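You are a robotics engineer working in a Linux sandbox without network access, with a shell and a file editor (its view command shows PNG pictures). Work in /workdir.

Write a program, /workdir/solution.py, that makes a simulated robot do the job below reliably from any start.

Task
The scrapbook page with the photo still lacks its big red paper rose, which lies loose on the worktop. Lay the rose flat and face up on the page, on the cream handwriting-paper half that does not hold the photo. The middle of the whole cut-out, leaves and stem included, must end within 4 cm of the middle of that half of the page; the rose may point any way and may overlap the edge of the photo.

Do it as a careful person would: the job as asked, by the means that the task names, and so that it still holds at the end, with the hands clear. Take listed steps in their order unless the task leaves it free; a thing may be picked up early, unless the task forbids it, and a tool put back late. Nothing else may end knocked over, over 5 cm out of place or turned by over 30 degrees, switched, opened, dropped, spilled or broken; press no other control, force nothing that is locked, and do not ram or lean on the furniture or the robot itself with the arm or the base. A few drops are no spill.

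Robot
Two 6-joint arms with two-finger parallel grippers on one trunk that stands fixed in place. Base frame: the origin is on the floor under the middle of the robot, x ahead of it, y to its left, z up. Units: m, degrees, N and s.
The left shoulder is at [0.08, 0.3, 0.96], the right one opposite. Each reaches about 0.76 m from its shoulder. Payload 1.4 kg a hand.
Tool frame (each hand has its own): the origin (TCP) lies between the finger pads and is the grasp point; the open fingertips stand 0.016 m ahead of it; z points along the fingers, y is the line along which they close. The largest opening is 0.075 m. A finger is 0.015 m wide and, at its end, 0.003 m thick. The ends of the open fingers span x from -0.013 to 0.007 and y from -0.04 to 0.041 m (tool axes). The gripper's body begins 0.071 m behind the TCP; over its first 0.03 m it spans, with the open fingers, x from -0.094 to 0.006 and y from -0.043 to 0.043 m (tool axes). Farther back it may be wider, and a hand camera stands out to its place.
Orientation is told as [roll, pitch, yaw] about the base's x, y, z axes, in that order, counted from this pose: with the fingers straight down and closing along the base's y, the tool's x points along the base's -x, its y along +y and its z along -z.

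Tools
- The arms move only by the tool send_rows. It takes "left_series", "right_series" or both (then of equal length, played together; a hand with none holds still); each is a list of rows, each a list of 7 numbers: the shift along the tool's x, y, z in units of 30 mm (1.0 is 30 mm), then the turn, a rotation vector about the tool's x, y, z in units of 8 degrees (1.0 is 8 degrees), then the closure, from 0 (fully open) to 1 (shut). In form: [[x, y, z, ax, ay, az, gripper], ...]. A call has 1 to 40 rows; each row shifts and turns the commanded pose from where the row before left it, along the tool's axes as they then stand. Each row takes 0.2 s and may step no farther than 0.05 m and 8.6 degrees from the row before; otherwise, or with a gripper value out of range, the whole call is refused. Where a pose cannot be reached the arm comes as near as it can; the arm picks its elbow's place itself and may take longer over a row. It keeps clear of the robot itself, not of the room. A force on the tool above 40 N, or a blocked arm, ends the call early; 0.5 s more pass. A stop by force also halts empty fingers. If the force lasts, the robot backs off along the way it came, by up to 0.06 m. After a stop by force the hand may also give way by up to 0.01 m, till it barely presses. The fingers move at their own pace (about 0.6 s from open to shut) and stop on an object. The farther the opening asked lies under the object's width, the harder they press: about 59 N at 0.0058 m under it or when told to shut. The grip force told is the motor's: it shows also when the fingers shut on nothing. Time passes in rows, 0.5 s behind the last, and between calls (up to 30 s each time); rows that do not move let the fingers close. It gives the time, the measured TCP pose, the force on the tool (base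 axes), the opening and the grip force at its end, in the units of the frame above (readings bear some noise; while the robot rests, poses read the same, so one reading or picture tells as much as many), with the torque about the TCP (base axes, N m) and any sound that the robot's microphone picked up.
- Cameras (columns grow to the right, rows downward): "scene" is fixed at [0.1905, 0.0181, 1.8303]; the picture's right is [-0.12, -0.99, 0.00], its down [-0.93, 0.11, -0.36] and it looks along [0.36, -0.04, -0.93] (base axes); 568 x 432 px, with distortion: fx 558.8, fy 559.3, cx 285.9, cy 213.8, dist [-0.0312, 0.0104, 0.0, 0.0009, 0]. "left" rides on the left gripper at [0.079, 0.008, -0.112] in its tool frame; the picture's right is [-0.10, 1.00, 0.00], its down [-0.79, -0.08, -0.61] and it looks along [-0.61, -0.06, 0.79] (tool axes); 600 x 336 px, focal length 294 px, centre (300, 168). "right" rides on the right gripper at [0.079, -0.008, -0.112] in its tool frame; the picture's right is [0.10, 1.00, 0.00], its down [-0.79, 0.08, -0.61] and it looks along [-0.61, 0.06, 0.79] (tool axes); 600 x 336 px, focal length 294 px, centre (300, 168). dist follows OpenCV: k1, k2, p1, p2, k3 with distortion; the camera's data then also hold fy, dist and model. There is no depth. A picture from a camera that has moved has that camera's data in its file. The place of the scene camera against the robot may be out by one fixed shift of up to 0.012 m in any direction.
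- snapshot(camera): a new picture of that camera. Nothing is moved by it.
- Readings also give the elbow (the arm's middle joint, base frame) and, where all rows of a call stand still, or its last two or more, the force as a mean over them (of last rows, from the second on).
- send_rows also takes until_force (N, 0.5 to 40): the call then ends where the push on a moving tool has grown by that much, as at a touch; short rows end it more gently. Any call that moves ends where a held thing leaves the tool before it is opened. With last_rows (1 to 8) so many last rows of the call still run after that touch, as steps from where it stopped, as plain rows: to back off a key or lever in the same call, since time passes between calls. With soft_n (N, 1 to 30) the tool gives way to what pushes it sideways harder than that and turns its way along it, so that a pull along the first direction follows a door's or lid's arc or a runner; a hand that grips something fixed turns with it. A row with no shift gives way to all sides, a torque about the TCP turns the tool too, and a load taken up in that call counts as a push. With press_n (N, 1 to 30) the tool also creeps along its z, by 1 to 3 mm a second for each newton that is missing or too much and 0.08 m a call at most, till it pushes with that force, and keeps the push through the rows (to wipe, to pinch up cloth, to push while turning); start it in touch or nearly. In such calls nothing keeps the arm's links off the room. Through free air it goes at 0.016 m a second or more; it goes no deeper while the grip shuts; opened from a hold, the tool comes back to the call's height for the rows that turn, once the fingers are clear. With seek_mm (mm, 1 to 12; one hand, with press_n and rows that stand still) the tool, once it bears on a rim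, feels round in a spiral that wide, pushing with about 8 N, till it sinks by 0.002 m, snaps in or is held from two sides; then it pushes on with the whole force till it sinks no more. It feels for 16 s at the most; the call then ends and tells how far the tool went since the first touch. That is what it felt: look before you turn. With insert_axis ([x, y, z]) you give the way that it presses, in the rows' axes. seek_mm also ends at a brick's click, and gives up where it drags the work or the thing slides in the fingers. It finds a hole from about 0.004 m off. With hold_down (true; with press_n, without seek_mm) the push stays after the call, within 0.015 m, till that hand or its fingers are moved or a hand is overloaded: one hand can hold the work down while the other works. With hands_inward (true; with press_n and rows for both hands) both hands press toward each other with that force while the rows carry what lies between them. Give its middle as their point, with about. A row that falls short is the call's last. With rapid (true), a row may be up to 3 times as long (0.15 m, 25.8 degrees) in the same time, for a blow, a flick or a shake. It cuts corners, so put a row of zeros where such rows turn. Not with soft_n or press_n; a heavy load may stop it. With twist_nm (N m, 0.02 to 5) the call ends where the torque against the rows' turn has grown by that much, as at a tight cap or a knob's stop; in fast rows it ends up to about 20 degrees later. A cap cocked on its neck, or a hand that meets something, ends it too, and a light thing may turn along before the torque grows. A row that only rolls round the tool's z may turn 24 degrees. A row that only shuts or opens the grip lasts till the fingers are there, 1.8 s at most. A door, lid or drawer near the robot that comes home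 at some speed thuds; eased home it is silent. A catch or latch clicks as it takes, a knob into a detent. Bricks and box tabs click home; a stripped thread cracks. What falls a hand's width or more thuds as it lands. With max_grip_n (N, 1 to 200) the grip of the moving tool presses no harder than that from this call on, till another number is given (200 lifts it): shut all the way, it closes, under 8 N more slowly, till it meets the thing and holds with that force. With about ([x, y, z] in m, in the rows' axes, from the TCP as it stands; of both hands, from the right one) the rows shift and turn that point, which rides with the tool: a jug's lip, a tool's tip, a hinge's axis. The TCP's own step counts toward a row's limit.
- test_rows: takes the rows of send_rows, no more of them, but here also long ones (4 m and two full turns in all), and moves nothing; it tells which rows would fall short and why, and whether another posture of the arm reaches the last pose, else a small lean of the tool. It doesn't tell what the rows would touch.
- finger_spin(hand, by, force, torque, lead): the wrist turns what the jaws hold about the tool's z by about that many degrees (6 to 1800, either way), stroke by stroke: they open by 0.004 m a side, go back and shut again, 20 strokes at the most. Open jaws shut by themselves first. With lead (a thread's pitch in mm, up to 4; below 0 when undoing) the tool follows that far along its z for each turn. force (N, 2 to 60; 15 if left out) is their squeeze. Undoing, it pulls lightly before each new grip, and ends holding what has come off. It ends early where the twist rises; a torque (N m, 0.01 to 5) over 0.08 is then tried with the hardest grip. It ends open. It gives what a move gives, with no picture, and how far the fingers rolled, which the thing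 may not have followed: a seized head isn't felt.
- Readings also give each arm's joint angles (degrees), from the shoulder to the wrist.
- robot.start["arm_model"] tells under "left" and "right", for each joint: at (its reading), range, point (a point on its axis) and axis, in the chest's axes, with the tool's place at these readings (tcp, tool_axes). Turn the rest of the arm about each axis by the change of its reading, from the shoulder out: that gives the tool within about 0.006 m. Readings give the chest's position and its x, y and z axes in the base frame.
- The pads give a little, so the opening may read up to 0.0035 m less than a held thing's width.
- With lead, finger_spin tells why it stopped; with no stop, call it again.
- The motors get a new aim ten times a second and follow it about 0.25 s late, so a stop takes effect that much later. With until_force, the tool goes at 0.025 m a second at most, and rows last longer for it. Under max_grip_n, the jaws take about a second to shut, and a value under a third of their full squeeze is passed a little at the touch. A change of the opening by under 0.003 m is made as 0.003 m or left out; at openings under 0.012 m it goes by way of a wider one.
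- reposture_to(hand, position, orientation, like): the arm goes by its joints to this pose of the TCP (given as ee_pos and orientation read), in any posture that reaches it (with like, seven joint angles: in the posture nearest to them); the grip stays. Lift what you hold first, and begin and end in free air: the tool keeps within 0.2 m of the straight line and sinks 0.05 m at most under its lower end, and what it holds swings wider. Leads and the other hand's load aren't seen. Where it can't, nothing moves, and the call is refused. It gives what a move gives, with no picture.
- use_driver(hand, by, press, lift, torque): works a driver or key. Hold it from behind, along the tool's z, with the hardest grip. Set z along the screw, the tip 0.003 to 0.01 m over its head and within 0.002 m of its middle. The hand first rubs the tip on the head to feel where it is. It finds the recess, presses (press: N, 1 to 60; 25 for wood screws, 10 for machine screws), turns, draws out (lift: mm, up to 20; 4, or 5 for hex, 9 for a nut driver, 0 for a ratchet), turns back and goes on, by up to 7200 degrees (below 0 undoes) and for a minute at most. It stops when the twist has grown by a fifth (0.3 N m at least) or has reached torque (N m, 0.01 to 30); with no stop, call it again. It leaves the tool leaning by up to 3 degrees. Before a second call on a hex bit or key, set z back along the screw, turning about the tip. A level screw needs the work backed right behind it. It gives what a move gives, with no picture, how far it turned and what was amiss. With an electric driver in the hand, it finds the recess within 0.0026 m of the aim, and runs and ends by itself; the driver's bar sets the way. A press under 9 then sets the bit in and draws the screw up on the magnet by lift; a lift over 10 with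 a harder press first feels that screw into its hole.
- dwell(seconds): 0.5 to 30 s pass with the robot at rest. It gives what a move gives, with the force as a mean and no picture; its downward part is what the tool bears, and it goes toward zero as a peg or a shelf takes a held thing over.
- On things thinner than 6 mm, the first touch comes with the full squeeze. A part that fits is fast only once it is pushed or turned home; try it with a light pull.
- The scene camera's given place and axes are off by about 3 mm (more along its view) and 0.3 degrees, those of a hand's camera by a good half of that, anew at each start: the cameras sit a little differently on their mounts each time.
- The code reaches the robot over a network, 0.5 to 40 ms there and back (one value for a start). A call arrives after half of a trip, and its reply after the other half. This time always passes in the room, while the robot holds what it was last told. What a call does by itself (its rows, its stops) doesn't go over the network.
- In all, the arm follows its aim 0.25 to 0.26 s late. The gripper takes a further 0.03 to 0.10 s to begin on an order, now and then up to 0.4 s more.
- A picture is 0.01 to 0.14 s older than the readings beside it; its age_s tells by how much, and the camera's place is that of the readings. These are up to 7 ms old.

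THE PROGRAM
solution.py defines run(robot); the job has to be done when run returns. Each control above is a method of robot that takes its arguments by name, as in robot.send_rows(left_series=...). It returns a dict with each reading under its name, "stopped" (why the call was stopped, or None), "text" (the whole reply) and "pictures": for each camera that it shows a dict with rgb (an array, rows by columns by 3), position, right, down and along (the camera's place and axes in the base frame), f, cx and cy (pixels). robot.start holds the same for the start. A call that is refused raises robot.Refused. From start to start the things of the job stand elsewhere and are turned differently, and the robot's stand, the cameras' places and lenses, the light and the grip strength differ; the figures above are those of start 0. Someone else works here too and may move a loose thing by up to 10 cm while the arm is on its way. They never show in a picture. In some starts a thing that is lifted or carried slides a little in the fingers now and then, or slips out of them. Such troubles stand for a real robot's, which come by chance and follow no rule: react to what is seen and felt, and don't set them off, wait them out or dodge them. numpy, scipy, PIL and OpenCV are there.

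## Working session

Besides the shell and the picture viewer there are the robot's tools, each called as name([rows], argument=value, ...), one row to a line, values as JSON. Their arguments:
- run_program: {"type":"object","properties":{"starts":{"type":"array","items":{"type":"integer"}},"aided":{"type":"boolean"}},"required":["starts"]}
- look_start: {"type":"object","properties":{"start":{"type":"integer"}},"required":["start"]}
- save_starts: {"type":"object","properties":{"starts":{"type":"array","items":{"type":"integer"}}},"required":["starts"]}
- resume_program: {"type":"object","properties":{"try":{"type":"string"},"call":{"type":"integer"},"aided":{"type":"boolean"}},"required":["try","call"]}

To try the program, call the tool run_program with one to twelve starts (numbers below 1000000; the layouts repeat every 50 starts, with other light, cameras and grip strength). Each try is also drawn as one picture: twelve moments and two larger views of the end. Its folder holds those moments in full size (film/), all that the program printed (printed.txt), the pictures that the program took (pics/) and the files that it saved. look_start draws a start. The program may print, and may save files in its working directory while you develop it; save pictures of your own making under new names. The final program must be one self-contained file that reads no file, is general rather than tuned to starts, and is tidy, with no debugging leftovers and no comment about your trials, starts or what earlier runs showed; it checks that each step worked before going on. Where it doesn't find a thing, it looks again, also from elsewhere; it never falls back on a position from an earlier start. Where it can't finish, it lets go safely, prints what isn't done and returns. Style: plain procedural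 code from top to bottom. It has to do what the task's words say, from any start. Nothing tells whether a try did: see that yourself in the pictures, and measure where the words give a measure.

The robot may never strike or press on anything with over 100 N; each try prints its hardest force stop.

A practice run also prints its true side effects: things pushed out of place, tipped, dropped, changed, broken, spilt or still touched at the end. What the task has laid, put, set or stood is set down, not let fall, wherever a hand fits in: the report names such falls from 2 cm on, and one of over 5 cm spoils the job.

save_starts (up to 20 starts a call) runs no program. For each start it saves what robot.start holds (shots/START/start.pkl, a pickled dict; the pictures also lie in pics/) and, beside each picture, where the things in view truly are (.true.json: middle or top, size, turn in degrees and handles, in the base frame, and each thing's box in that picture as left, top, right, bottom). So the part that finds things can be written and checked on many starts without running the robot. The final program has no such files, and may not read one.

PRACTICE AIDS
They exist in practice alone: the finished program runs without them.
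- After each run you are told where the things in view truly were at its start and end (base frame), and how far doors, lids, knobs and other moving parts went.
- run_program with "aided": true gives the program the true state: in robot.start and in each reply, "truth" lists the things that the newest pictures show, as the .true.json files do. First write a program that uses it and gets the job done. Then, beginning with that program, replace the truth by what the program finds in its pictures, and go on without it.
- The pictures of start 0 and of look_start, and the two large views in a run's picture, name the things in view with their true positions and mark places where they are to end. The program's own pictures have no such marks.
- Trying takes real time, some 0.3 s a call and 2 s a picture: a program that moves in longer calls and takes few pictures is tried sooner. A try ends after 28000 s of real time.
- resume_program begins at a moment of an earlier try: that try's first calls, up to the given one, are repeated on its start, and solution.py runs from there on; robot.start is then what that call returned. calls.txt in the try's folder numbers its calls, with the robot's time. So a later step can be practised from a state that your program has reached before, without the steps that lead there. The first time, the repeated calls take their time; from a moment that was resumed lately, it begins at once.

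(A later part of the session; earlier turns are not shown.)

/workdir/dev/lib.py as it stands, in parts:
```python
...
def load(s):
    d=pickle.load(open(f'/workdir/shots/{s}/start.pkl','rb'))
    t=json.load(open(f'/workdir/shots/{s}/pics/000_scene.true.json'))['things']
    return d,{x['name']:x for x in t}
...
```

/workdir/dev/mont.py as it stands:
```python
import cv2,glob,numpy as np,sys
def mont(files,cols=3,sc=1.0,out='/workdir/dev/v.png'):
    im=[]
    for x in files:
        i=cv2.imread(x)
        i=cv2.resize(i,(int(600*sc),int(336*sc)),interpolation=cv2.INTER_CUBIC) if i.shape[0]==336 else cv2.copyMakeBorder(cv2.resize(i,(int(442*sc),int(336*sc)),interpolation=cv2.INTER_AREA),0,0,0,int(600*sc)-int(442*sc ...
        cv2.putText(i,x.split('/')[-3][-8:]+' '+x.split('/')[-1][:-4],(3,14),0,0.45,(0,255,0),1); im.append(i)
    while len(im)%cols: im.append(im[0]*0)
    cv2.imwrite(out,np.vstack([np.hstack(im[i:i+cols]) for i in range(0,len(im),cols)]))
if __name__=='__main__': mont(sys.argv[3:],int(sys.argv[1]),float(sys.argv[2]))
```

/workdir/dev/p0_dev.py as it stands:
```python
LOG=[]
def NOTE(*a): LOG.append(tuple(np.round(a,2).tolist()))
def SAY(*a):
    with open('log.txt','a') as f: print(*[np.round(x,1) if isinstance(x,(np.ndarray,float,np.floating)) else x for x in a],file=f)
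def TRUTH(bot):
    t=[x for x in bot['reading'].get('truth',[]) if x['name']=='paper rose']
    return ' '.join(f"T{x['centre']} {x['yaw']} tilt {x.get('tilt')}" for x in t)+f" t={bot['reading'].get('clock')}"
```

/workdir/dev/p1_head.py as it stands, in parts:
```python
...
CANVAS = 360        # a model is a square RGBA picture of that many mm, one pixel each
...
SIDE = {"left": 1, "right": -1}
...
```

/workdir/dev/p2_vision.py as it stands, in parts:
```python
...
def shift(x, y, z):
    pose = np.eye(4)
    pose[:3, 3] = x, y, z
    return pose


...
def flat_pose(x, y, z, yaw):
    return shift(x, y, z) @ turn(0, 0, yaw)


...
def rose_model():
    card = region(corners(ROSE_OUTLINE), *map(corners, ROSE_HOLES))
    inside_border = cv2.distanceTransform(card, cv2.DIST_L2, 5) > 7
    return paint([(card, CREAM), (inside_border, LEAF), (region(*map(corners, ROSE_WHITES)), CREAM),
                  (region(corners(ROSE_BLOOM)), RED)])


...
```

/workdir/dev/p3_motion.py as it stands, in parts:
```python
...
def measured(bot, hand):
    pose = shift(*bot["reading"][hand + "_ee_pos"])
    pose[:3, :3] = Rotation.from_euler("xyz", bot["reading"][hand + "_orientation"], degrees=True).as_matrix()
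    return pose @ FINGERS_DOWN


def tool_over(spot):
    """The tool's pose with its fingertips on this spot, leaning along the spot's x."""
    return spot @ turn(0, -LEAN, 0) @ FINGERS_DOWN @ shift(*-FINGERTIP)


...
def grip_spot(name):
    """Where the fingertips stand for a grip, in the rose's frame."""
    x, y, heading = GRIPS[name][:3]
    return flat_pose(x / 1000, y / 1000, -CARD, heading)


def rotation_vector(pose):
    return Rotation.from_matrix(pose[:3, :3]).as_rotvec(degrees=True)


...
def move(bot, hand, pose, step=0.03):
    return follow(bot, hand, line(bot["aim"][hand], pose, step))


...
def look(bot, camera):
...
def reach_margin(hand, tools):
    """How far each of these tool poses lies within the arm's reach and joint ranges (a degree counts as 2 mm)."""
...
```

```bash
cd /workdir; cat dev/p2_vision.py
```

```text
# ---------------------------------------------------------------- poses

def shift(x, y, z):
    pose = np.eye(4)
    pose[:3, 3] = x, y, z
    return pose


def turn(x, y, z):
    """The turn by this rotation vector."""
    pose = np.eye(4)
    pose[:3, :3] = cv2.Rodrigues(np.radians([x, y, z], dtype=float))[0]
    return pose


def flat_pose(x, y, z, yaw):
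    return shift(x, y, z) @ turn(0, 0, yaw)


def yaw_of(pose):
    return np.degrees(np.arctan2(pose[1, 0], pose[0, 0]))


def slope_of(pose):
    return np.degrees(np.arccos(np.clip(pose[2, 2], -1, 1)))


def wrap(angle):
    return (angle + 180) % 360 - 180


def turned_about(point, rotation):
    return shift(*point) @ rotation @ shift(*-np.asarray(point))


def gap(a, b):
    """The level distance between two poses."""
    return np.linalg.norm(a[:2, 3] - b[:2, 3])


# ---------------------------------------------------------------- models of the rose and the page

def corners(text):
    return np.array([pair.split(",") for pair in text.split()], float)


def box(left, right, low, high):
    return np.array([[left, low], [right, low], [right, high], [left, high]], float)


def region(*polygons):
    """A mask of these polygons at four pixels a mm."""
    mask = np.zeros((4 * CANVAS, 4 * CANVAS), np.uint8)
    cv2.fillPoly(mask, [np.int32(4 * p + 2 * CANVAS) for p in polygons], 1)
    return mask


def paint(layers):
    canvas = np.zeros((4 * CANVAS, 4 * CANVAS, 4), np.float32)
    for mask, colour in layers:
        canvas[mask > 0] = (*colour, 1)
    return cv2.resize(canvas, (CANVAS, CANVAS), interpolation=cv2.INTER_AREA)


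def rose_model():
    card = region(corners(ROSE_OUTLINE), *map(corners, ROSE_HOLES))
    inside_border = cv2.distanceTransform(card, cv2.DIST_L2, 5) > 7
    return paint([(card, CREAM), (inside_border, LEAF), (region(*map(corners, ROSE_WHITES)), CREAM),
                  (region(corners(ROSE_BLOOM)), RED)])


def page_model():
    """The page as one reads it: chalkboard at +y, the photo at +x, the handwriting paper at -x."""
    repeats = np.arange(-168, 160, 63)
    blocks = [box(max(x, -152), min(x + 28, 152), 31, 76) for x in repeats]
    stripes = [box(x + d, x + d + 6, 31, 76) for x in repeats[:-1] for d in (36, 49)]
    flowers = cv2.ellipse2Poly((34, -64), (34, 26), 0, 0, 360, 20)
    return paint([(region(box(-152, 152, -151, 151)), DARK), (region(box(-152, 152, -129, 79)), CREAM),
                  (region(box(-152, -22, 90, 144), box(-14, 152, 102, 151)), (90, 86, 82)),
                  (region(*blocks), RED), (region(*stripes), (110, 70, 70)),
                  (region(box(-16, 104, -130, 37)), GREY), (region(box(-9, 92, -122, 27)), DARK),
                  (region(box(-9, 66, -52, 11)), (195, 185, 175)), (region(flowers), (130, 55, 48))])


# ---------------------------------------------------------------- finding a model in a picture

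def take_view(picture):
    """A picture without distortion, with its lens matrix, its camera's pose and a mask of the usable pixels."""
    lens = np.array([[picture["f"], 0, picture["cx"] - 0.5],
                     [0, picture.get("fy", picture["f"]), picture["cy"] - 0.5], [0, 0, 1]])
    rgb = np.asarray(picture["rgb"], np.float32)
    usable = np.ones(rgb.shape[:2], np.float32)
    if picture.get("dist") is not None:
        rgb, usable = (cv2.undistort(image, lens, np.asarray(picture["dist"], float)) for image in (rgb, usable))
    camera = shift(*picture["position"])
    camera[:3, :3] = Rotation.from_matrix(np.array([picture[axis] for axis in ("right", "down", "along")]).T).as_matrix()
    return {"rgb": rgb, "lens": lens, "camera": camera, "usable": np.float32(usable > 0.99)}


def pixels_of(view, pose, points):
    """Where points given in the frame of a pose show in the view."""
    seen = (view["lens"] @ (np.linalg.inv(view["camera"]) @ pose)[:3]) @ np.c_[points, np.ones(len(points))].T
    return np.float32(seen[:2] / np.maximum(seen[2], 0.005)).T


def hide_fingers(view, tool, opening):
    for side in (-1, 1):
        finger = np.array([[x, side * (opening / 2 + y), z] for x, y, z in FINGER_HULL])
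        cv2.fillConvexPoly(view["usable"], cv2.convexHull(np.int32(pixels_of(view, tool, finger))), 0)
    view["usable"][int(0.75 * len(view["usable"])):] = 0


def plane_to_pixels(view, pose):
    return view["lens"] @ (np.linalg.inv(view["camera"]) @ pose)[:3, [0, 1, 3]]


def blur(image, sigma, weight=None):
    if weight is None:
        return cv2.GaussianBlur(image, (0, 0), sigma)
    return blur(image * weight[..., None], sigma) / (blur(weight, sigma)[..., None] + 1e-4)


def features(rgb, usable, sigma):
    """Local contrast in brightness and in redness, freed of the strength and colour of the light."""
    channels = np.dstack([rgb[..., 1], rgb[..., 0] - rgb[..., 1]])
    band = (blur(channels, sigma, usable) - blur(channels, 3 * sigma, usable)) * usable[..., None]
    return band / np.sqrt(blur(band * band, 3 * sigma) + np.float32([6, 12]) ** 2)


def sample(image, pixels):
    return cv2.remap(image, pixels[:, None], None, cv2.INTER_LINEAR)[:, 0]


def candidates(view, model, planes, span, yaws, count):
    """The likeliest poses of the model within span of the origin of any of the planes, at any of the yaws."""
    cell = 0.004
    size = int(CANVAS * 0.001 / cell)
    wide = size + 2 * int(span / cell)
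    grid = np.array([[cell, 0, -cell * (wide - 1) / 2], [0, cell, -cell * (wide - 1) / 2], [0, 0, 1]])
    small = cv2.resize(model, (size, size), interpolation=cv2.INTER_AREA)
    patterns = [features(small[..., :3] + (1 - small[..., 3:]) * np.float32(ground), np.ones((size, size), np.float32),
                         1.2) for ground in (DARK, CREAM)]
    found = []
    for plane in planes:
        to_pixels = plane_to_pixels(view, plane) @ grid
        top, usable = (cv2.warpPerspective(image, to_pixels, (wide, wide), flags=cv2.WARP_INVERSE_MAP | cv2.INTER_LINEAR)
                       for image in (blur(view["rgb"], 0.8), view["usable"]))
        ahead = np.tensordot(to_pixels[2, 1::-1], np.indices((wide, wide)), 1) + to_pixels[2, 2] > 0
        top = features(top, np.float32((usable > 0.99) & ahead), 1.2)
        for yaw in yaws:
            spin = cv2.getRotationMatrix2D(((size - 1) / 2,) * 2, -float(yaw), 1)
            for pattern in patterns:
                scores = cv2.matchTemplate(top, cv2.warpAffine(pattern, spin, (size, size)), cv2.TM_CCORR)
                _, score, _, place = cv2.minMaxLoc(scores)
                x, y = (np.array(place) - (wide - size) / 2) * cell
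                found.append((score, plane @ flat_pose(x, y, 0, yaw)))
    chosen = []
    for _, pose in sorted(found, key=lambda entry: -entry[0]):
        if len(chosen) < count and all(gap(pose, other) > 0.02 or abs(wrap(yaw_of(pose) - yaw_of(other))) > 15
                                       for other in chosen):
            chosen.append(pose)
    return chosen


def draw(view, model, pose):
    """The view as it would be with the model at this pose, on the blurred surroundings."""
    high, wide = view["usable"].shape
    double = np.array([[2, 0, 0.5], [0, 2, 0.5], [0, 0, 1]])
    layer = cv2.warpPerspective(model, double @ plane_to_pixels(view, pose) @ CANVAS_TO_PLANE, (2 * wide, 2 * high))
    layer = cv2.resize(layer, (wide, high), interpolation=cv2.INTER_AREA)
    around = view["usable"] * (cv2.dilate(layer[..., 3], np.ones((3, 3))) < 0.02)
    return layer[..., :3] + (1 - layer[..., 3:]) * blur(view["rgb"], 6, around)


def likeness_of(a, b):
    return float((a * b).sum() / np.sqrt((a * a).sum() * (b * b).sum() + 1e-6))


def nudged(pose, step):
    """The pose after a small step: three shifts in mm and three turns in half degrees, in its own axes."""
    return pose @ shift(*step[:3] * 0.001) @ turn(*step[3:] * 0.5)


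def fit(view, model, pose, sigmas, keep_level):
    """Refine a pose from coarse to fine. Gives it with the likeness (up to 1) and the share of the model in view."""
    rows, columns = np.nonzero(cv2.dilate(model[..., 3], np.ones((9, 9)))[::2, ::2] > 0.5)
    points = np.c_[2 * columns, 2 * rows, np.ones(len(rows))] @ CANVAS_TO_PLANE.T * [1, 1, 0]
    points = points[::1 + len(points) // 9000]
    free = np.eye(6)[[0, 1, 5]] if keep_level else np.eye(6)
    usable = cv2.erode(view["usable"], np.ones((3, 3)))
    for sigma in sigmas:
        actual = features(view["rgb"], view["usable"], sigma)
        drawn = features(draw(view, model, pose), view["usable"], sigma)
        pixels = pixels_of(view, pose, points)
        wanted, in_view = sample(drawn, pixels), sample(usable, pixels)
        gradient = np.dstack([sample(np.gradient(drawn, axis=axis), pixels) for axis in (1, 0)])
        flows = np.array([pixels_of(view, nudged(pose, 0.1 * step), points) - pixels for step in free]) / 0.1
        for _ in range(8):
            pixels = pixels_of(view, pose, points)
            weight = np.minimum(in_view, sample(usable, pixels))[:, None]
            seen = sample(actual, pixels)
            slopes = (np.einsum("nca,kna->knc", gradient, flows) * weight).reshape(len(free), -1).astype(float)
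            step = np.linalg.solve(slopes @ slopes.T + 0.3 * np.eye(len(free)), slopes @ (-seen * weight).ravel()
                                   + slopes @ (wanted * weight).ravel() * likeness_of(seen * weight, wanted * weight))
            pose = nudged(pose, 1.4 * step @ free / max(1, np.abs(step).max() / 6))
    return pose, likeness_of(seen * weight, wanted * weight), float(weight.mean())


def best_fit(view, model, poses, sigmas, keep_level):
    """The first of the poses that fits well, else the one that fits best; None if none is like the model."""
    best, best_likeness = None, LIKE_ENOUGH
    for guess in poses:
        pose, likeness, share = fit(view, model, guess, sigmas, keep_level)
        NOTE(likeness, share)
        if likeness > best_likeness and share > 0.3:
            best, best_likeness = pose, likeness
        if best_likeness > SURELY_LIKE:
            break
    return best


def find_from_above(view, model, height, near=None):
    """The model's pose on a level plane in the scene camera's view, anywhere before the robot or near a pose."""
    if near is None:
        poses = candidates(view, model, [shift(0.55, -0.1, height)], 0.5, np.arange(0, 360, 6), 5)
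    else:
        plane = flat_pose(near[0, 3], near[1, 3], height, yaw_of(near))
        poses = candidates(view, model, [plane], 0.13, np.arange(-12, 13, 4), 3)
    return best_fit(view, model, poses, (2, 1.2, 0.8), True)


def find_from_hand(view, model, near, span=0.13, twist=12):
    """The model's full pose in a hand camera's view, which may look some degrees higher or lower than it is told."""
    eye, across = view["camera"][:3, 3], view["camera"][:3, 0]
    planes = [turned_about(eye, turn(*across * error)) @ near for error in (0, -2, 2, -4.5, 4.5)]
    poses = candidates(view, model, planes, span, np.arange(-twist, twist + 1, 4), 4)
    return best_fit(view, model, poses, (5, 3, 2, 1.3, 1.3), False)
```

```bash
cd /workdir; cat dev/p3_motion.py; echo ------------; cat dev/ex2.py; ls runs | tail -20
```

```text
# ---------------------------------------------------------------- moving

def measured(bot, hand):
    pose = shift(*bot["reading"][hand + "_ee_pos"])
    pose[:3, :3] = Rotation.from_euler("xyz", bot["reading"][hand + "_orientation"], degrees=True).as_matrix()
    return pose @ FINGERS_DOWN


def tool_over(spot):
    """The tool's pose with its fingertips on this spot, leaning along the spot's x."""
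    return spot @ turn(0, -LEAN, 0) @ FINGERS_DOWN @ shift(*-FINGERTIP)


def spot_of(tool):
    return tool @ np.linalg.inv(tool_over(np.eye(4)))


def grip_spot(name):
    """Where the fingertips stand for a grip, in the rose's frame."""
    x, y, heading = GRIPS[name][:3]
    return flat_pose(x / 1000, y / 1000, -CARD, heading)


def rotation_vector(pose):
    return Rotation.from_matrix(pose[:3, :3]).as_rotvec(degrees=True)


def line(start, end, step=0.03, twist=6):
    """Poses on the straight way from start to end, a row apart."""
    way, spin = end[:3, 3] - start[:3, 3], rotation_vector(np.linalg.inv(start) @ end)
    count = int(max(np.linalg.norm(way) / step, np.linalg.norm(spin) / twist)) + 1
    return [shift(*way * part) @ start @ turn(*spin * part) for part in np.arange(1, count + 1) / count]


def follow(bot, hand, poses, **options):
    """Move the tool through these poses. Gives False if the move was stopped."""
    rows = []
    for pose in poses:
        step = np.linalg.inv(bot["aim"][hand]) @ pose
        rows.append([*(step[:3, 3] / 0.03).tolist(), *(rotation_vector(step) / 8).tolist(), bot["closure"][hand]])
        bot["aim"][hand] = pose
    for first in range(0, len(rows), 40):
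        bot["reading"] = bot["robot"].send_rows(**{hand + "_series": rows[first:first + 40]}, **options)
        if bot["reading"]["stopped"]:
            print("A move was stopped:", bot["reading"]["stopped"])
            bot["aim"][hand] = measured(bot, hand)
            return False
    return True


def move(bot, hand, pose, step=0.03):
    return follow(bot, hand, line(bot["aim"][hand], pose, step))


def set_opening(bot, hand, opening, **options):
    bot["closure"][hand] = 1 - opening / FULL_OPENING
    follow(bot, hand, [bot["aim"][hand]] * 3, **options)
    return bot["reading"][hand + "_width"]


def look(bot, camera):
    reply = bot["robot"].snapshot(camera=camera)
    bot["reading"]["truth"] = reply.get("truth", [])  # DEV
    view = take_view(reply["pictures"][camera])
    if camera in SIDE:
        hide_fingers(view, measured(bot, camera), bot["reading"][camera + "_width"])
    return view


def reach_margin(hand, tools):
    """How far each of these tool poses lies within the arm's reach and joint ranges (a degree counts as 2 mm)."""
    wrist = (tools @ WRIST_IN_TOOL)[..., :3] - [0.06, 0.3 * SIDE[hand], 0.96]
    radius = np.hypot(wrist[..., 0], wrist[..., 1])
    out = wrist * [1, 1, 0] / radius[..., None]
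    across = np.cross([0, 0, 1], out)
    pitch = np.pi - np.arctan2((tools[..., :3, 2] * out).sum(-1), -tools[..., 2, 2])
    roll = np.arctan2((tools[..., :3, 0] * across).sum(-1), (tools[..., :3, 1] * across).sum(-1))
    ahead, above = radius - 0.02 - WRIST_LINK * np.sin(pitch), wrist[..., 2] - WRIST_LINK * np.cos(pitch)
    stretch = np.hypot(ahead, above)
    bend = np.arccos(np.clip((stretch ** 2 - UPPER_ARM ** 2 - FOREARM ** 2) / (2 * UPPER_ARM * FOREARM), -1, 1))
    shoulder = np.arctan2(ahead, above) - np.arctan2(FOREARM * np.sin(bend), UPPER_ARM + FOREARM * np.cos(bend))
    elbow = np.degrees(bend) + 13.8
    wrist_bend = np.degrees(pitch - shoulder) - elbow
    spare = np.minimum.reduce([88 - np.abs(wrist_bend), 118 - np.abs(np.degrees(roll)), 160 - elbow])
    return np.minimum(UPPER_ARM + FOREARM - stretch, 0.002 * spare)
------------
def tip_in(bot,hand,spot):
    D=np.linalg.inv(spot)@spot_of(measured(bot,hand)); return np.r_[D[:3,3]*1000,rotation_vector(D)]
def see(bot,hand,near,G,tag,span=0.13,twist=12):
    LOG.clear(); r=find_from_hand(look(bot,hand),bot['rose'],near,span,twist)
    if r is not None: SAY('  ',tag,'tip',tip_in(bot,hand,r@G),'slope',slope_of(r),LOG[-1],TRUTH(bot))
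    else: SAY('  ',tag,'NOT FOUND',LOG,TRUTH(bot))
    return r
def land(bot,hand,rose,Gf):
    G=Gf(rose)
    move(bot,hand,tool_over(rose@G@shift(-0.03,0,0.06)))
    r=see(bot,hand,rose,G,'high')
    for i in range(5):
        if r is None: return None
        rose=r
        move(bot,hand,tool_over(rose@G@shift(0,0,0.008)),0.015)
        r=see(bot,hand,rose,G,'low',0.08,8)
        if r is not None and gap(r,rose)<0.005: break
    rose=r; spot=rose@G
    e=tip_in(bot,hand,spot)/1000; a=np.linalg.inv(spot)@spot_of(bot['aim'][hand])
    off=(a[:2,3]-e[:2])*0.7
    for z in (-0.006,-0.009):
        move(bot,hand,tool_over(spot@shift(*off,z)),0.005); SAY('   z',z*1000,tip_in(bot,hand,spot),bot['reading'][hand+'_ft_force'])
    return rose
def try_grip(bot,hand,name,rose):
    G=grip_spot(name); x,y,hd,w,op,force=GRIPS[name]; bot['closure'][hand]=1-op/75
    rose=land(bot,hand,rose,lambda r:G); spot=rose@G
    w=set_opening(bot,hand,0,max_grip_n=force); SAY('   closed',w*1000,bot['reading'][hand+'_gripper_force'],tip_in(bot,hand,spot))
    see(bot,hand,rose,G,'closed',0.06,32)
    base=measured(bot,hand); lift=0.003 if name!='stem' else 0.02
    move(bot,hand,shift(0,0,lift)@base,0.005)
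    turnby=float(np.clip(wrap(-yaw_of(spot)),-50,50)); turnby=turnby if abs(turnby)>25 else 35.
    M=lambda f:shift(f*np.clip(0.54-rose[0,3],-0.04,0.02),f*(-0.33-rose[1,3])*0.5,0)@turned_about(rose[:3,3],turn(0,0,f*turnby))
    ok=follow(bot,hand,[shift(0,0,lift)@M(f)@base for f in np.linspace(0,1,16)[1:]])
    rose=M(1)@rose; SAY('   moved',ok,bot['reading'][hand+'_width']*1000,'expect',rose[:3,3]*1000,yaw_of(rose))
    see(bot,hand,shift(0,0,lift)@rose,G,'moved',0.06,32)
    move(bot,hand,shift(0,0,-0.003)@M(1)@base,0.005)
    set_opening(bot,hand,op/1000,max_grip_n=200)
    move(bot,hand,tool_over(rose@G@shift(-0.03,0,0.06)))
    r=see(bot,hand,rose,G,'after',0.1,32)
    return rose if r is None else r
NOTCH={'a':(10,90,-10),'b':(43,86,170),'c':(-25,-96,175),'d':(-41,-108,10)}
def try_push(bot,hand,n,rose,angle):
    x,y,d=NOTCH[n]; p=np.array([x,y])/1000; f=np.array([np.cos(np.radians(d)),np.sin(np.radians(d))]); c=np.array([-0.0085,0.0115])
    r=p-c; w=(r[0]*f[1]-r[1]*f[0])/0.07**2; pivot=c+np.array([-f[1],f[0]])/w
    bot['closure'][hand]=1.0
    Gf=lambda ro:flat_pose(*(p-0.012*f),-CARD,-yaw_of(ro))
    G=Gf(rose); rose=land(bot,hand,rose,Gf); spot=rose@G; z=tip_in(bot,hand,spot)[2]/1000-0.005
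    M=lambda a:turned_about([*pivot,0],turn(0,0,a*np.sign(w)))
    pts=[(rose@shift(*(p-k*f),-CARD+z))[:3,3] for k in (0.012,0.006)]+[(rose@M(a)@shift(*p,-CARD+z))[:3,3] for a in np.arange(0,angle+1,3)]
    R=tool_over(spot); 
    ok=follow(bot,hand,[shift(*(q-spot[:3,3]))@R for q in pts])
    rose=rose@M(angle); SAY('   pushed',ok,'expect',rose[:3,3]*1000,yaw_of(rose),bot['reading'][hand+'_ft_force'],'aim-meas',(bot['aim'][hand]-measured(bot,hand))[:3,3]*1000)
    G=flat_pose(*p,-CARD,-yaw_of(rose)); see(bot,hand,rose,G,'pushed',0.08,32)
    move(bot,hand,tool_over(rose@G@shift(*(-0.0*f),0.03)),0.01)
    move(bot,hand,tool_over(rose@G@shift(-0.06,0,0.07)))
    r=see(bot,hand,rose,G,'after',0.1,32)
    return rose if r is None else r
GRIPS.update({'sepal':(7.5,-26,70,6,20,10),'sepal-f':(7.5,-26,250,6,20,10),'thorn-f':(-13,-47.5,20,6,22,10)})
PLAN={76:['top leaf','sepal-f','thorn'],130:['top leaf','side leaves'],-9:['round leaf','thorn-f','small leaf'],-105:['stem','sepal','stem'],89:[('a',60),('b',80),('b',40)],-84:[('c',50),('d',70)]}
def run(robot):
    bot={'robot':robot,'reading':robot.start,'closure':{'left':0.,'right':0.},'rose':rose_model()}
    bot['aim']={h:measured(bot,h) for h in SIDE}
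    rose=find_from_above(take_view(robot.start['pictures']['scene']),bot['rose'],WORKTOP+CARD)
    move(bot,'right',shift(0,0,0.09)@bot['aim']['right'])
    for name in PLAN[min(PLAN,key=lambda k:abs(wrap(k-yaw_of(rose))))]:
        rose=flat_pose(rose[0,3],rose[1,3],WORKTOP+CARD,yaw_of(rose)); SAY('DO',name)
        if name in GRIPS:
            if reach_margin('right',tool_over(rose@grip_spot(name)@shift(0,0,0.02)))>0: rose=try_grip(bot,'right',name,rose)
        else: rose=try_push(bot,'right',name[0],rose,name[1])
002_start1
004_start16
005_start16
006_start24
006_start27
006_start9
007_start23
007_start24
007_start33
008_start24
008_start27
008_start35
008_start8
```

View /workdir/start0/pics/000_scene.png

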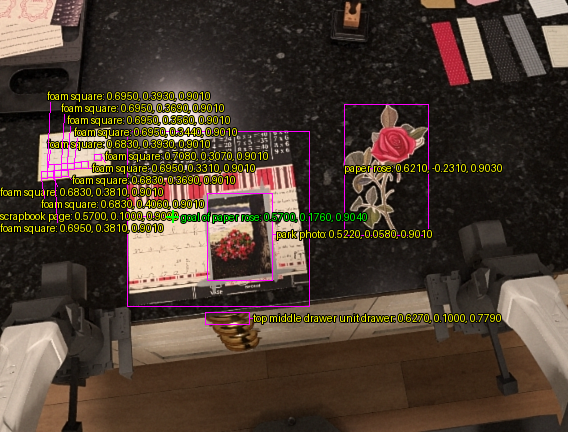

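```bash
cd /workdir; cat runs/008_start24/log.txt; cat runs/008_start27/log.txt; cat runs/007_start23/log.txt; cat runs/007_start33/log.txt; ls runs/008_start24 runs/008_start24/film; cat shots/0/pics/*scene*.true.json 2>/dev/null | head -80; ls shots/0 shots/0/pics
```

```text
DO top leaf
   high tip [-22.9  -9.8  57.9  -0.8   2.8   0.2] slope 2.4 (0.77, 0.76) T[0.527, -0.261, 0.903] 76.0 tilt 0 t=5.1
   low tip [ 46.8 -76.6  12.4   0.9   0.5   4.2] slope 2.4 (0.66, 0.74) T[0.569, -0.184, 0.903] 72.0 tilt 0 t=7.1
   low tip [ 6.6 -2.3  7.1  0.   0.1 -0.5] slope 2.3 (0.75, 0.65) T[0.569, -0.184, 0.903] 72.0 tilt 0 t=9.6
   low tip [ 2.6 -0.9  8.7  0.1  0.2 -0.3] slope 2.3 (0.75, 0.67) T[0.569, -0.184, 0.903] 72.0 tilt 0 t=10.8
   z -6.0 [ 0.3  2.2  0.5  0.7  0.2 -0. ] [0.4, 0.2, 2.4]
   z -9.0 [ 0.5  2.  -0.2  0.6 -0.1 -0. ] [3.3, 3.9, 4.2]
   closed 30.0 9.0 [ 0.6  0.9 -0.2  0.3 -0.2  0. ]
   closed tip [ 0.1 -0.1 -0.1  0.4 -0.3  4.8] slope 2.2 (0.75, 0.54) T[0.566, -0.192, 0.903] 67.0 tilt 0 t=15.5
   moved False 13.4 expect [ 540.  -254.6  912.1] 122.2
   moved tip [ -7.8 -14.8   4.    0.3   0.5  -3.1] slope 2.7 (0.74, 0.51) T[0.563, -0.209, 0.905] 111.0 tilt 2 t=20.2
   after tip [-30.7 -67.4  58.1   2.2  -0.8   8. ] slope 1.5 (0.81, 0.76) T[0.554, -0.205, 0.903] 116.0 tilt 0 t=26.4
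DO sepal-f
   high tip [-28.4 -13.5  65.    1.5  -0.3  -0.8] slope 1.4 (0.75, 0.56) T[0.554, -0.205, 0.903] 116.0 tilt 0 t=28.9
   low tip [ 1.4 -3.6 13.2  0.3 -0.5 -0.3] slope 1.1 (0.6, 0.63) T[0.554, -0.205, 0.903] 116.0 tilt 0 t=31.0
   z -6.0 [ 3.2 -0.2  4.3  0.2 -1.3 -0.2] [3.4, 1.8, 4.0]
   z -9.0 [ 4.4  1.   4.2  0.3 -1.6 -0.1] [-2.6, -1.0, 3.0]
   closed 0.0 3.0 [ 7.2  1.1  4.5  0.3 -2.4 -0.2]
   closed tip [ 7.2  1.   4.9  0.3 -2.6 -0. ] slope 1.0 (0.08, 0.62) T[0.554, -0.205, 0.903] 116.0 tilt 0 t=35.4
   moved True 0.0 expect [ 540.  -265.7  904.8] 149.4
   moved tip [-30.1 -44.5   5.7   1.7  -3.5  35.1] slope 1.3 (0.65, 0.87) T[0.554, -0.205, 0.903] 116.0 tilt 0 t=42.1
   after tip [-65.7 -64.5  52.2   0.7  -0.8  34.6] slope 1.6 (0.72, 0.96) T[0.554, -0.205, 0.903] 116.0 tilt 0 t=48.2
DO thorn
   high tip [-24.6  -4.1  61.5   0.5   1.8  -0.8] slope 2.0 (0.72, 0.6) T[0.554, -0.205, 0.903] 116.0 tilt 0 t=52.5
   low tip [-3.4  3.3  4.1 -0.1  0.8  0.1] slope 2.1 (0.07, 0.59) T[0.554, -0.205, 0.903] 116.0 tilt 0 t=54.5
   z -6.0 [-1.5  2.2  0.1  0.6  0.1  0.5] [6.5, 4.3, 4.1]
   z -9.0 [-1.5  2.1 -0.   0.9 -0.1  0.5] [5.6, 4.4, 4.5]
   closed 4.2 13.0 [-0.9  0.7 -0.2  0.7 -0.2  0.4]
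   closed tip [-1.5  1.6  0.8  0.7 -0.4  0.8] slope 1.9 (0.17, 0.7) T[0.554, -0.205, 0.903] 116.0 tilt 0 t=60.7
   moved True 4.2 expect [ 540.  -267.5  906.1] 160.0
   moved tip [-1.5  1.1  0.7  2.1 -1.3  0.8] slope 1.3 (0.17, 0.63) T[0.538, -0.268, 0.903] 160.0 tilt 0 t=67.2
   after tip [ -9.9 -17.9  53.2   1.2  -1.   -0.5] slope 1.0 (0.7, 0.58) T[0.512, -0.249, 0.903] 162.0 tilt 0 t=74.2
DO stem
   high tip [-38.    5.4  62.   -0.8  -0.6   2.5] slope 1.4 (0.76, 0.93) T[0.522, -0.312, 0.903] -105.0 tilt 0 t=4.1
   low tip [-1.9  1.1 12.9 -0.1 -0.1  0.2] slope 1.4 (0.75, 0.65) T[0.522, -0.312, 0.903] -105.0 tilt 0 t=6.2
   z -6.0 [ 0.6  1.2  0.1  0.1 -0.5  0.3] [-1.4, 0.3, 4.2]
   z -9.0 [ 0.6  1.2 -0.1  0.1 -0.5  0.3] [-0.6, 1.9, 7.2]
   closed 6.7 40.0 [ 2.9  1.2 -0.2  0.6 -1.2  0.2]
   closed tip [-3.5  1.7 -2.4 -0.1 -1.7  3.2] slope 2.3 (0.81, 0.57) T[0.52, -0.316, 0.903] -107.0 tilt 0 t=11.4
   moved True 6.7 expect [ 540.  -324.5  897.6] -72.8
   moved tip [ 4.9  1.9 -0.5  0.1 -0.9  2.4] slope 1.8 (0.82, 0.59) T[0.535, -0.326, 0.922] -73.0 tilt 1 t=17.4
   after tip [-17.2  -0.8  55.1  -0.4  -0.    2.3] slope 2.3 (0.73, 0.92) T[0.526, -0.329, 0.903] -73.0 tilt 0 t=22.4
DO sepal
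   high tip [-36.6  -2.4  61.2  -0.6  -0.7  -0.3] slope 1.7 (0.65, 0.8) T[0.526, -0.329, 0.903] -73.0 tilt 0 t=24.8
   low tip [-4.3 -0.5  8.3 -0.5  1.1 -0.1] slope 1.5 (0.33, 0.67) T[0.526, -0.329, 0.903] -73.0 tilt 0 t=27.0
   z -6.0 [ 5.2 -0.6  4.  -0.4 -0.8 -0.2] [0.5, -0.4, 2.9]
   z -9.0 [ 7.1 -0.6  3.8 -0.4 -1.4 -0.2] [0.9, -0.4, 4.0]
   closed 0.0 40.2 [ 9.4  1.9  3.6  0.4 -2.   0.2]
   closed tip [ 9.7  2.7  4.   0.4 -2.1  0.2] slope 1.5 (0.32, 0.69) T[0.526, -0.329, 0.903] -73.0 tilt 0 t=32.6
   moved True 0.0 expect [ 540.  -329.6  901.2] -40.0
   moved tip [31.7 -1.9  7.8 -0.5 -2.4 34.4] slope 2.5 (0.22, 0.62) T[0.526, -0.329, 0.903] -73.0 tilt 0 t=39.5
   after tip [  1.8 -22.7  53.7  -0.3  -0.   35. ] slope 2.5 (0.66, 0.93) T[0.526, -0.329, 0.903] -73.0 tilt 0 t=45.0
DO stem
   high tip [-27.4   2.2  63.   -1.8  -1.3   0.2] slope 2.3 (0.74, 0.94) T[0.526, -0.329, 0.903] -73.0 tilt 0 t=47.3
   low tip [-1.1  0.9 10.7 -0.1 -0.6  0.2] slope 2.1 (0.72, 0.64) T[0.526, -0.329, 0.903] -73.0 tilt 0 t=49.5
   z -6.0 [ 0.8 -0.   0.  -0.1 -0.7  0.2] [-0.3, -1.5, 5.1]
   z -9.0 [ 0.7 -0.1 -0.2 -0.2 -0.7  0.1] [-2.6, -2.5, 6.6]
   closed 7.0 17.4 [ 1.3  1.  -0.2 -0.  -0.9 -0.1]
   closed tip [ 2.7  1.8 -0.3 -0.3 -0.9 -0.3] slope 2.3 (0.77, 0.55) T[0.526, -0.329, 0.903] -73.0 tilt 0 t=54.8
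   moved True 6.9 expect [ 540.  -330.3  896.9] -40.1
   moved tip [ 3.6  1.5 -0.5 -0.5 -0.6  1.5] slope 2.3 (0.81, 0.57) T[0.537, -0.331, 0.92] -39.0 tilt 1 t=60.8
   after tip [-15.9  -2.1  58.4  -1.    0.2   2.2] slope 2.7 (0.75, 0.93) T[0.531, -0.339, 0.903] -40.0 tilt 0 t=65.8
runs/008_start24:
calls.txt
film
film.png
log.txt
pics
printed.txt
solution.py

runs/008_start24/film:
00_0s.png
01_5s.png
02_11s.png
03_23s.png
04_29s.png
05_35s.png
06_42s.png
07_48s.png
08_54s.png
09_67s.png
10_73s.png
11_74s.png
{"time_s": 0.0, "things": [{"name": "paper rose", "centre": [0.621, -0.231, 0.903], "size": [0.189, 0.258, 0.005], "yaw": -83.0, "tilt": 0, "foot_top_z": [0.9, 0.905], "box": [344, 104, 428, 235]}, {"name": "scrapbook page", "centre": [0.57, 0.1, 0.9], "size": [0.305, 0.302, 0.001], "yaw": -90.0, "tilt": 0, "foot_top_z": [0.9, 0.901], "box": [127, 131, 309, 306]}, {"name": "park photo", "centre": [0.522, 0.058, 0.901], "size": [0.102, 0.15, 0.0], "yaw": -90.0, "tilt": 0, "foot_top_z": [0.901, 0.901], "box": [207, 193, 272, 280]}, {"name": "foam square", "centre": [0.683, 0.369, 0.901], "size": [0.012, 0.012, 0.002], "yaw": -90.0, "tilt": 0, "foot_top_z": [0.9, 0.903], "box": [61, 169, 68, 176]}, {"name": "foam square", "centre": [0.683, 0.381, 0.901], "size": [0.012, 0.012, 0.002], "yaw": -90.0, "tilt": 0, "foot_top_z": [0.9, 0.903], "box": [53, 170, 61, 177]}, {"name": "foam square", "centre": [0.683, 0.393, 0.901], "size": [0.012, 0.012, 0.002], "yaw": -90.0, "tilt": 0, "foot_top_z": [0.9, 0.903], "box": [47, 171, 54, 177]}, {"name": "foam square", "centre": [0.695, 0.331, 0.901], "size": [0.012, 0.012, 0.002], "yaw": -90.0, "tilt": 0, "foot_top_z": [0.9, 0.903], "box": [81, 161, 88, 168]}, {"name": "foam square", "centre": [0.683, 0.406, 0.901], "size": [0.012,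 0.012, 0.002], "yaw": -90.0, "tilt": 0, "foot_top_z": [0.9, 0.903], "box": [41, 171, 47, 178]}, {"name": "foam square", "centre": [0.695, 0.344, 0.901], "size": [0.012, 0.012, 0.002], "yaw": -90.0, "tilt": 0, "foot_top_z": [0.9, 0.903], "box": [74, 162, 81, 168]}, {"name": "top middle drawer unit drawer", "centre": [0.627, 0.1, 0.779], "handles": [[0.396, 0.1, 0.795]], "moves": "slides", "axis": [-1.0, 0.0, 0.0], "now": 0.0, "shut_open": [0.0, 0.475], "box": [205, 312, 249, 324]}, {"name": "foam square", "centre": [0.695, 0.356, 0.901], "size": [0.012, 0.012, 0.002], "yaw": -90.0, "tilt": 0, "foot_top_z": [0.9, 0.903], "box": [67, 163, 74, 169]}, {"name": "top right drawer unit drawer", "centre": [0.627, -0.5, 0.779], "handles": [[0.396, -0.5, 0.795]], "moves": "slides", "axis": [-1.0, 0.0, 0.0], "now": 0.0, "shut_open": [0.0, 0.475]}, {"name": "foam square", "centre": [0.695, 0.369, 0.901], "size": [0.012, 0.012, 0.002], "yaw": -90.0, "tilt": 0, "foot_top_z": [0.9, 0.903], "box": [61, 163, 67, 170]}, {"name": "foam square", "centre": [0.695, 0.381, 0.901], "size": [0.012, 0.012, 0.002], "yaw": -90.0, "tilt": 0, "foot_top_z": [0.9, 0.903], "box": [54, 164, 61, 170]}, {"name": "foam square", "centre": [0.695, 0.393, 0.901], "size": [0.012, 0.012, 0.002], "yaw": -90.0, "tilt": 0, "foot_top_z": [0.9, 0.903], "box": [47, 164, 54, 171]}, {"name": "foam square", "centre": [0.708, 0.307, 0.901], "size": [0.012, 0.012, 0.002], "yaw": -90.0, "tilt": 0, "foot_top_z": [0.9, 0.903], "box": [94, 154, 101, 160]}]}shots/0:
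pics
start.pkl

shots/0/pics:
000_left.json
000_left.png
000_left.true.json
000_right.json
000_right.png
000_right.true.json
000_scene.json
000_scene.png
000_scene.true.jsoncat: runs/007_start23/log.txt: No such file or directory
cat: runs/007_start33/log.txt: No such file or directory
```

```bash
cd /workdir; export OMP_NUM_THREADS=1 OPENBLAS_NUM_THREADS=1
cat > dev/t_foot.py <<'E'
import sys
exec(open('dev/p1_head.py').read()+open('dev/p0_dev.py').read()+open('dev/p2_vision.py').read()+open('dev/p3_motion.py').read())
m=rose_model(); S=4
img=cv2.resize(m[...,:3]+(1-m[...,3:])*30,None,fx=S,fy=S,interpolation=cv2.INTER_CUBIC).clip(0,255).astype(np.uint8)[...,::-1].copy()
def P(p): return np.int32((np.array(p)+CANVAS/2)*S)
G=eval(sys.argv[1])
for n,(x,y,h,op) in G.items():
    f=np.array([np.cos(np.radians(h)),np.sin(np.radians(h))]); l=np.array([-f[1],f[0]]); c=np.array([x,y])
    for s in (-1,1):
        q=[c+s*l*(op/2+a)+f*b for a,b in ((0,-5),(3.5,-5),(3.5,5),(0,5))]
        cv2.polylines(img,[P(q)],True,(0,255,0),1)
    cv2.arrowedLine(img,tuple(P(c-10*f).tolist()),tuple(P(c+6*f).tolist()),(255,255,0),1)
img=img[::-1][150:-150,250:-250]
cv2.imwrite('dev/v.png',img)
E
python3 dev/t_foot.py "{'stem':(-32,-111,98,32),'thorn':(-13,-47.5,200,22),'top':(32,103,228,46),'small':(-83,-60,38,26)}"
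python3 - <<'E'
import json
for s in range(40):
    t=json.load(open(f'/workdir/shots/{s}/pics/000_scene.true.json'))['things']
    r=[x for x in t if x['name']=='paper rose'][0]; p=[x for x in t if x['name']=='scrapbook page'][0]
    print(s,r['centre'][:2],r['yaw'],p['centre'][:2],end=' | ' if s%2==0 else '\n')
E
```

```text
0 [0.621, -0.231] -83.0 [0.57, 0.1] | 1 [0.566, -0.35] 95.0 [0.57, 0.05]
2 [0.539, -0.241] -16.0 [0.57, 0.1] | 3 [0.5, -0.385] 81.0 [0.57, 0.05]
4 [0.503, -0.264] 117.0 [0.52, 0.05] | 5 [0.564, -0.319] 33.0 [0.57, 0.05]
6 [0.553, -0.363] 109.0 [0.57, 0.05] | 7 [0.471, -0.377] -110.0 [0.52, 0.0]
8 [0.559, -0.33] -84.0 [0.57, 0.05] | 9 [0.52, -0.291] 140.0 [0.52, 0.05]
10 [0.577, -0.32] 167.0 [0.62, 0.05] | 11 [0.517, -0.339] 178.0 [0.52, 0.0]
12 [0.532, -0.296] -50.0 [0.52, 0.05] | 13 [0.53, -0.187] 109.0 [0.57, 0.1]
14 [0.646, -0.218] -107.0 [0.62, 0.1] | 15 [0.639, -0.254] -89.0 [0.62, 0.0]
16 [0.504, -0.274] 34.0 [0.52, 0.05] | 17 [0.536, -0.411] 171.0 [0.57, 0.0]
18 [0.59, -0.318] 83.0 [0.62, 0.05] | 19 [0.593, -0.26] -25.0 [0.62, 0.1]
20 [0.6, -0.356] -116.0 [0.57, 0.0] | 21 [0.528, -0.372] -95.0 [0.57, 0.05]
22 [0.58, -0.26] 52.0 [0.57, 0.1] | 23 [0.515, -0.294] 130.0 [0.57, 0.05]
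24 [0.527, -0.261] 76.0 [0.57, 0.1] | 25 [0.526, -0.213] -153.0 [0.47, 0.15]
26 [0.558, -0.329] 168.0 [0.62, 0.05] | 27 [0.522, -0.312] -105.0 [0.57, 0.05]
28 [0.586, -0.258] 131.0 [0.62, 0.1] | 29 [0.624, -0.369] -37.0 [0.62, 0.05]
30 [0.588, -0.304] 108.0 [0.62, 0.05] | 31 [0.634, -0.413] 24.0 [0.62, 0.0]
32 [0.615, -0.282] 63.0 [0.57, 0.05] | 33 [0.514, -0.351] -9.0 [0.57, 0.05]
34 [0.53, -0.32] 146.0 [0.57, 0.05] | 35 [0.522, -0.287] 89.0 [0.57, 0.0]
36 [0.465, -0.23] 38.0 [0.52, 0.1] | 37 [0.618, -0.366] 37.0 [0.62, 0.05]
38 [0.62, -0.298] -114.0 [0.57, 0.05] | 39 [0.525, -0.302] -141.0 [0.57, 0.05]
```

View /workdir/dev/v.png

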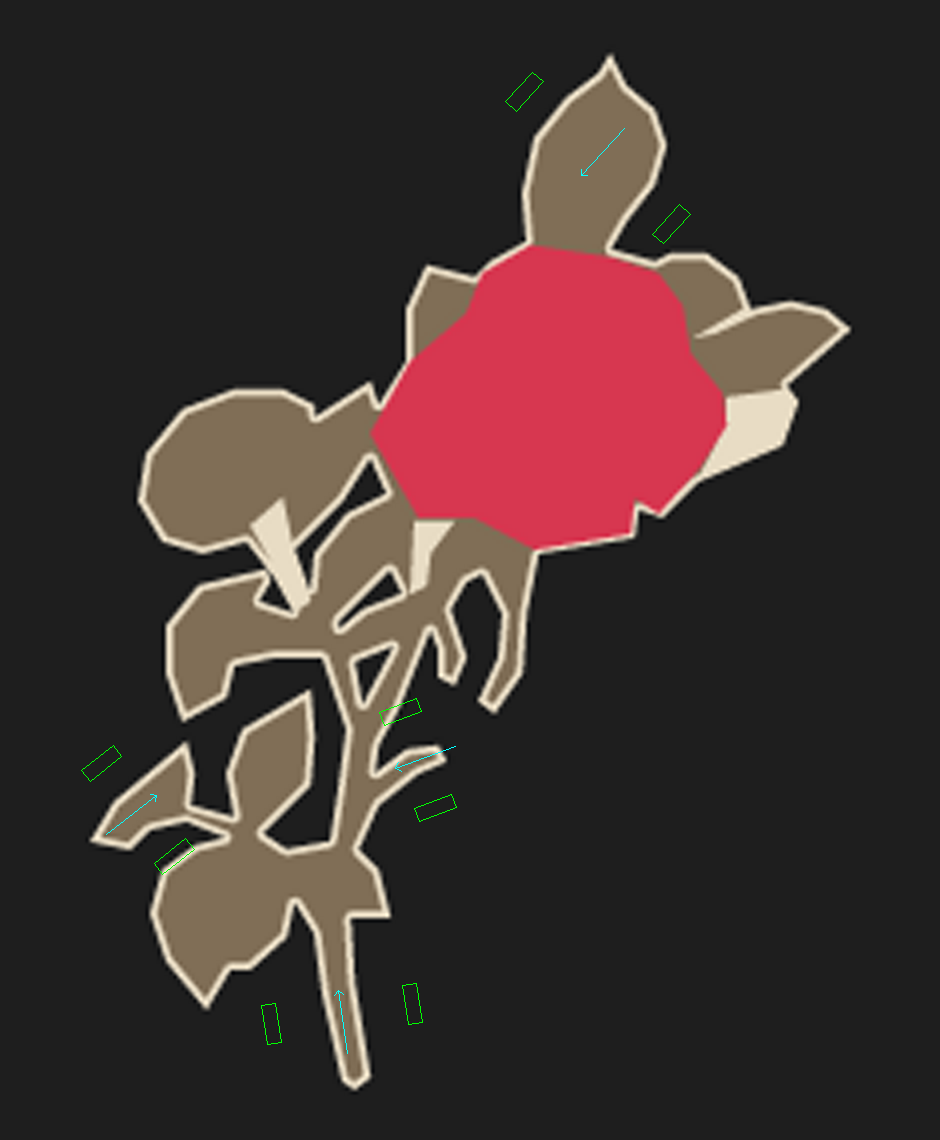

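```bash
cd /workdir; export OMP_NUM_THREADS=1 OPENBLAS_NUM_THREADS=1
cat > dev/t_park.py <<'E'
import pickle
exec(open('dev/p1_head.py').read()+open('dev/p0_dev.py').read()+open('dev/p2_vision.py').read()+open('dev/p3_motion.py').read())
for s in (0,25,7,4,31):
    st=pickle.load(open(f'shots/{s}/start.pkl','rb')); print(s,st['left_ee_pos'],st['right_ee_pos'],st['right_orientation'],st['pictures']['scene']['position'])
for p in [(0.33,-0.5,1.0,-30),(0.36,-0.5,1.0,-30),(0.4,-0.5,1.0,-30),(0.36,-0.55,1.0,-35),(0.36,-0.5,1.0,0),(0.4,-0.48,1.0,0),(0.4,-0.52,1.0,-15)]:
    print(p,reach_margin('right',tool_over(flat_pose(*p))))
for lean in (40,43,45):
    LEAN=lean
    for g in [(0.62,0.176),(0.62,0.226),(0.57,0.176),(0.47,0.226),(0.62,0.126)]:
        b=max((reach_margin('right',tool_over(flat_pose(*g,0.904+0.025,y)@grip_spot('stem'))).round(3),y+98) for y in range(-120,0,5)); print(lean,g,b)
E
python3 dev/t_park.py; python3 dev/mont.py 2 1 shots/25/pics/000_scene.png shots/31/pics/000_scene.png shots/7/pics/000_scene.png shots/14/pics/000_scene.png
cat > dev/ex3.py <<'E'

def run(robot):
    bot={'robot':robot,'reading':robot.start,'closure':{'left':0.,'right':0.},'rose':rose_model()}
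    bot['aim']={h:measured(bot,h) for h in SIDE}
    h='right'
    def rep(tag):
        D=np.linalg.inv(bot['aim'][h])@measured(bot,h)
        SAY(tag,'margin',reach_margin(h,bot['aim'][h])*1000,'meas-aim',(measured(bot,h)-bot['aim'][h])[:3,3]*1000,rotation_vector(D),bot['reading']['stopped'],bot['reading']['text'][:200].replace('\n',' | ') if reach_margin(h,bot['aim'][h])<0.002 else '')
    move(bot,h,shift(0,0,0.09)@bot['aim'][h]); rep('up')
    for x in (0.6,0.65,0.67,0.69,0.72,0.65,0.55):
        move(bot,h,tool_over(flat_pose(x,-0.3,0.97,0))); rep(x)
    for a in (60,80,100,60,0):
        move(bot,h,tool_over(flat_pose(0.55,-0.3,0.97,a))); rep(a)
    move(bot,h,tool_over(flat_pose(0.36,-0.52,1.0,-30))); rep('park')
    h='left'
    move(bot,h,shift(0,0,0.09)@bot['aim'][h]); rep('up')
    move(bot,h,tool_over(flat_pose(0.36,0.52,1.0,30))); rep('park')
    look(bot,'scene')
E
cat dev/p1_head.py dev/p0_dev.py dev/p2_vision.py dev/p3_motion.py dev/ex3.py > solution.py
```

```text
0 [0.3074, 0.3001, 0.8848] [0.3055, -0.2998, 0.8838] [-0.3, 0.1, 0.5] [0.1905 0.0181 1.8303]
25 [0.3068, 0.2978, 1.0332] [0.2374, -0.4614, 1.0342] [0.0, -0.2, -0.3] [ 0.4467 -0.1589  1.9198]
7 [0.303, 0.246, 0.8865] [0.2509, -0.5887, 0.8851] [0.1, -0.2, -0.3] [ 0.1345 -0.33    1.9062]
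4 [0.2988, 0.2437, 0.8845] [0.2901, -0.562, 0.8858] [-0.2, 0.4, -0.3] [ 0.173 -0.379  1.866]
31 [0.3985, 0.3001, 0.8867] [0.2669, -0.5909, 0.8876] [-0.7, -0.2, -0.1] [ 0.6255 -0.1156  2.0077]
(0.33, -0.5, 1.0, -30) 0.09025437650747788
(0.36, -0.5, 1.0, -30) 0.09850896532100728
(0.4, -0.5, 1.0, -30) 0.1015864292586883
(0.36, -0.55, 1.0, -35) 0.1011685648604838
(0.36, -0.5, 1.0, 0) 0.08220738143710205
(0.4, -0.48, 1.0, 0) 0.08884011937852057
(0.4, -0.52, 1.0, -15) 0.09638359471996276
40 (0.62, 0.176) (np.float64(0.002), 53)
40 (0.62, 0.226) (np.float64(-0.029), 58)
40 (0.57, 0.176) (np.float64(0.037), 53)
40 (0.47, 0.226) (np.float64(0.065), 63)
40 (0.62, 0.126) (np.float64(0.031), 53)
43 (0.62, 0.176) (np.float64(0.016), 53)
43 (0.62, 0.226) (np.float64(-0.016), 58)
43 (0.57, 0.176) (np.float64(0.05), 58)
43 (0.47, 0.226) (np.float64(0.078), 63)
43 (0.62, 0.126) (np.float64(0.045), 48)
45 (0.62, 0.176) (np.float64(0.024), 53)
45 (0.62, 0.226) (np.float64(-0.007), 58)
45 (0.57, 0.176) (np.float64(0.059), 53)
45 (0.47, 0.226) (np.float64(0.087), 63)
45 (0.62, 0.126) (np.float64(0.054), 48)
```

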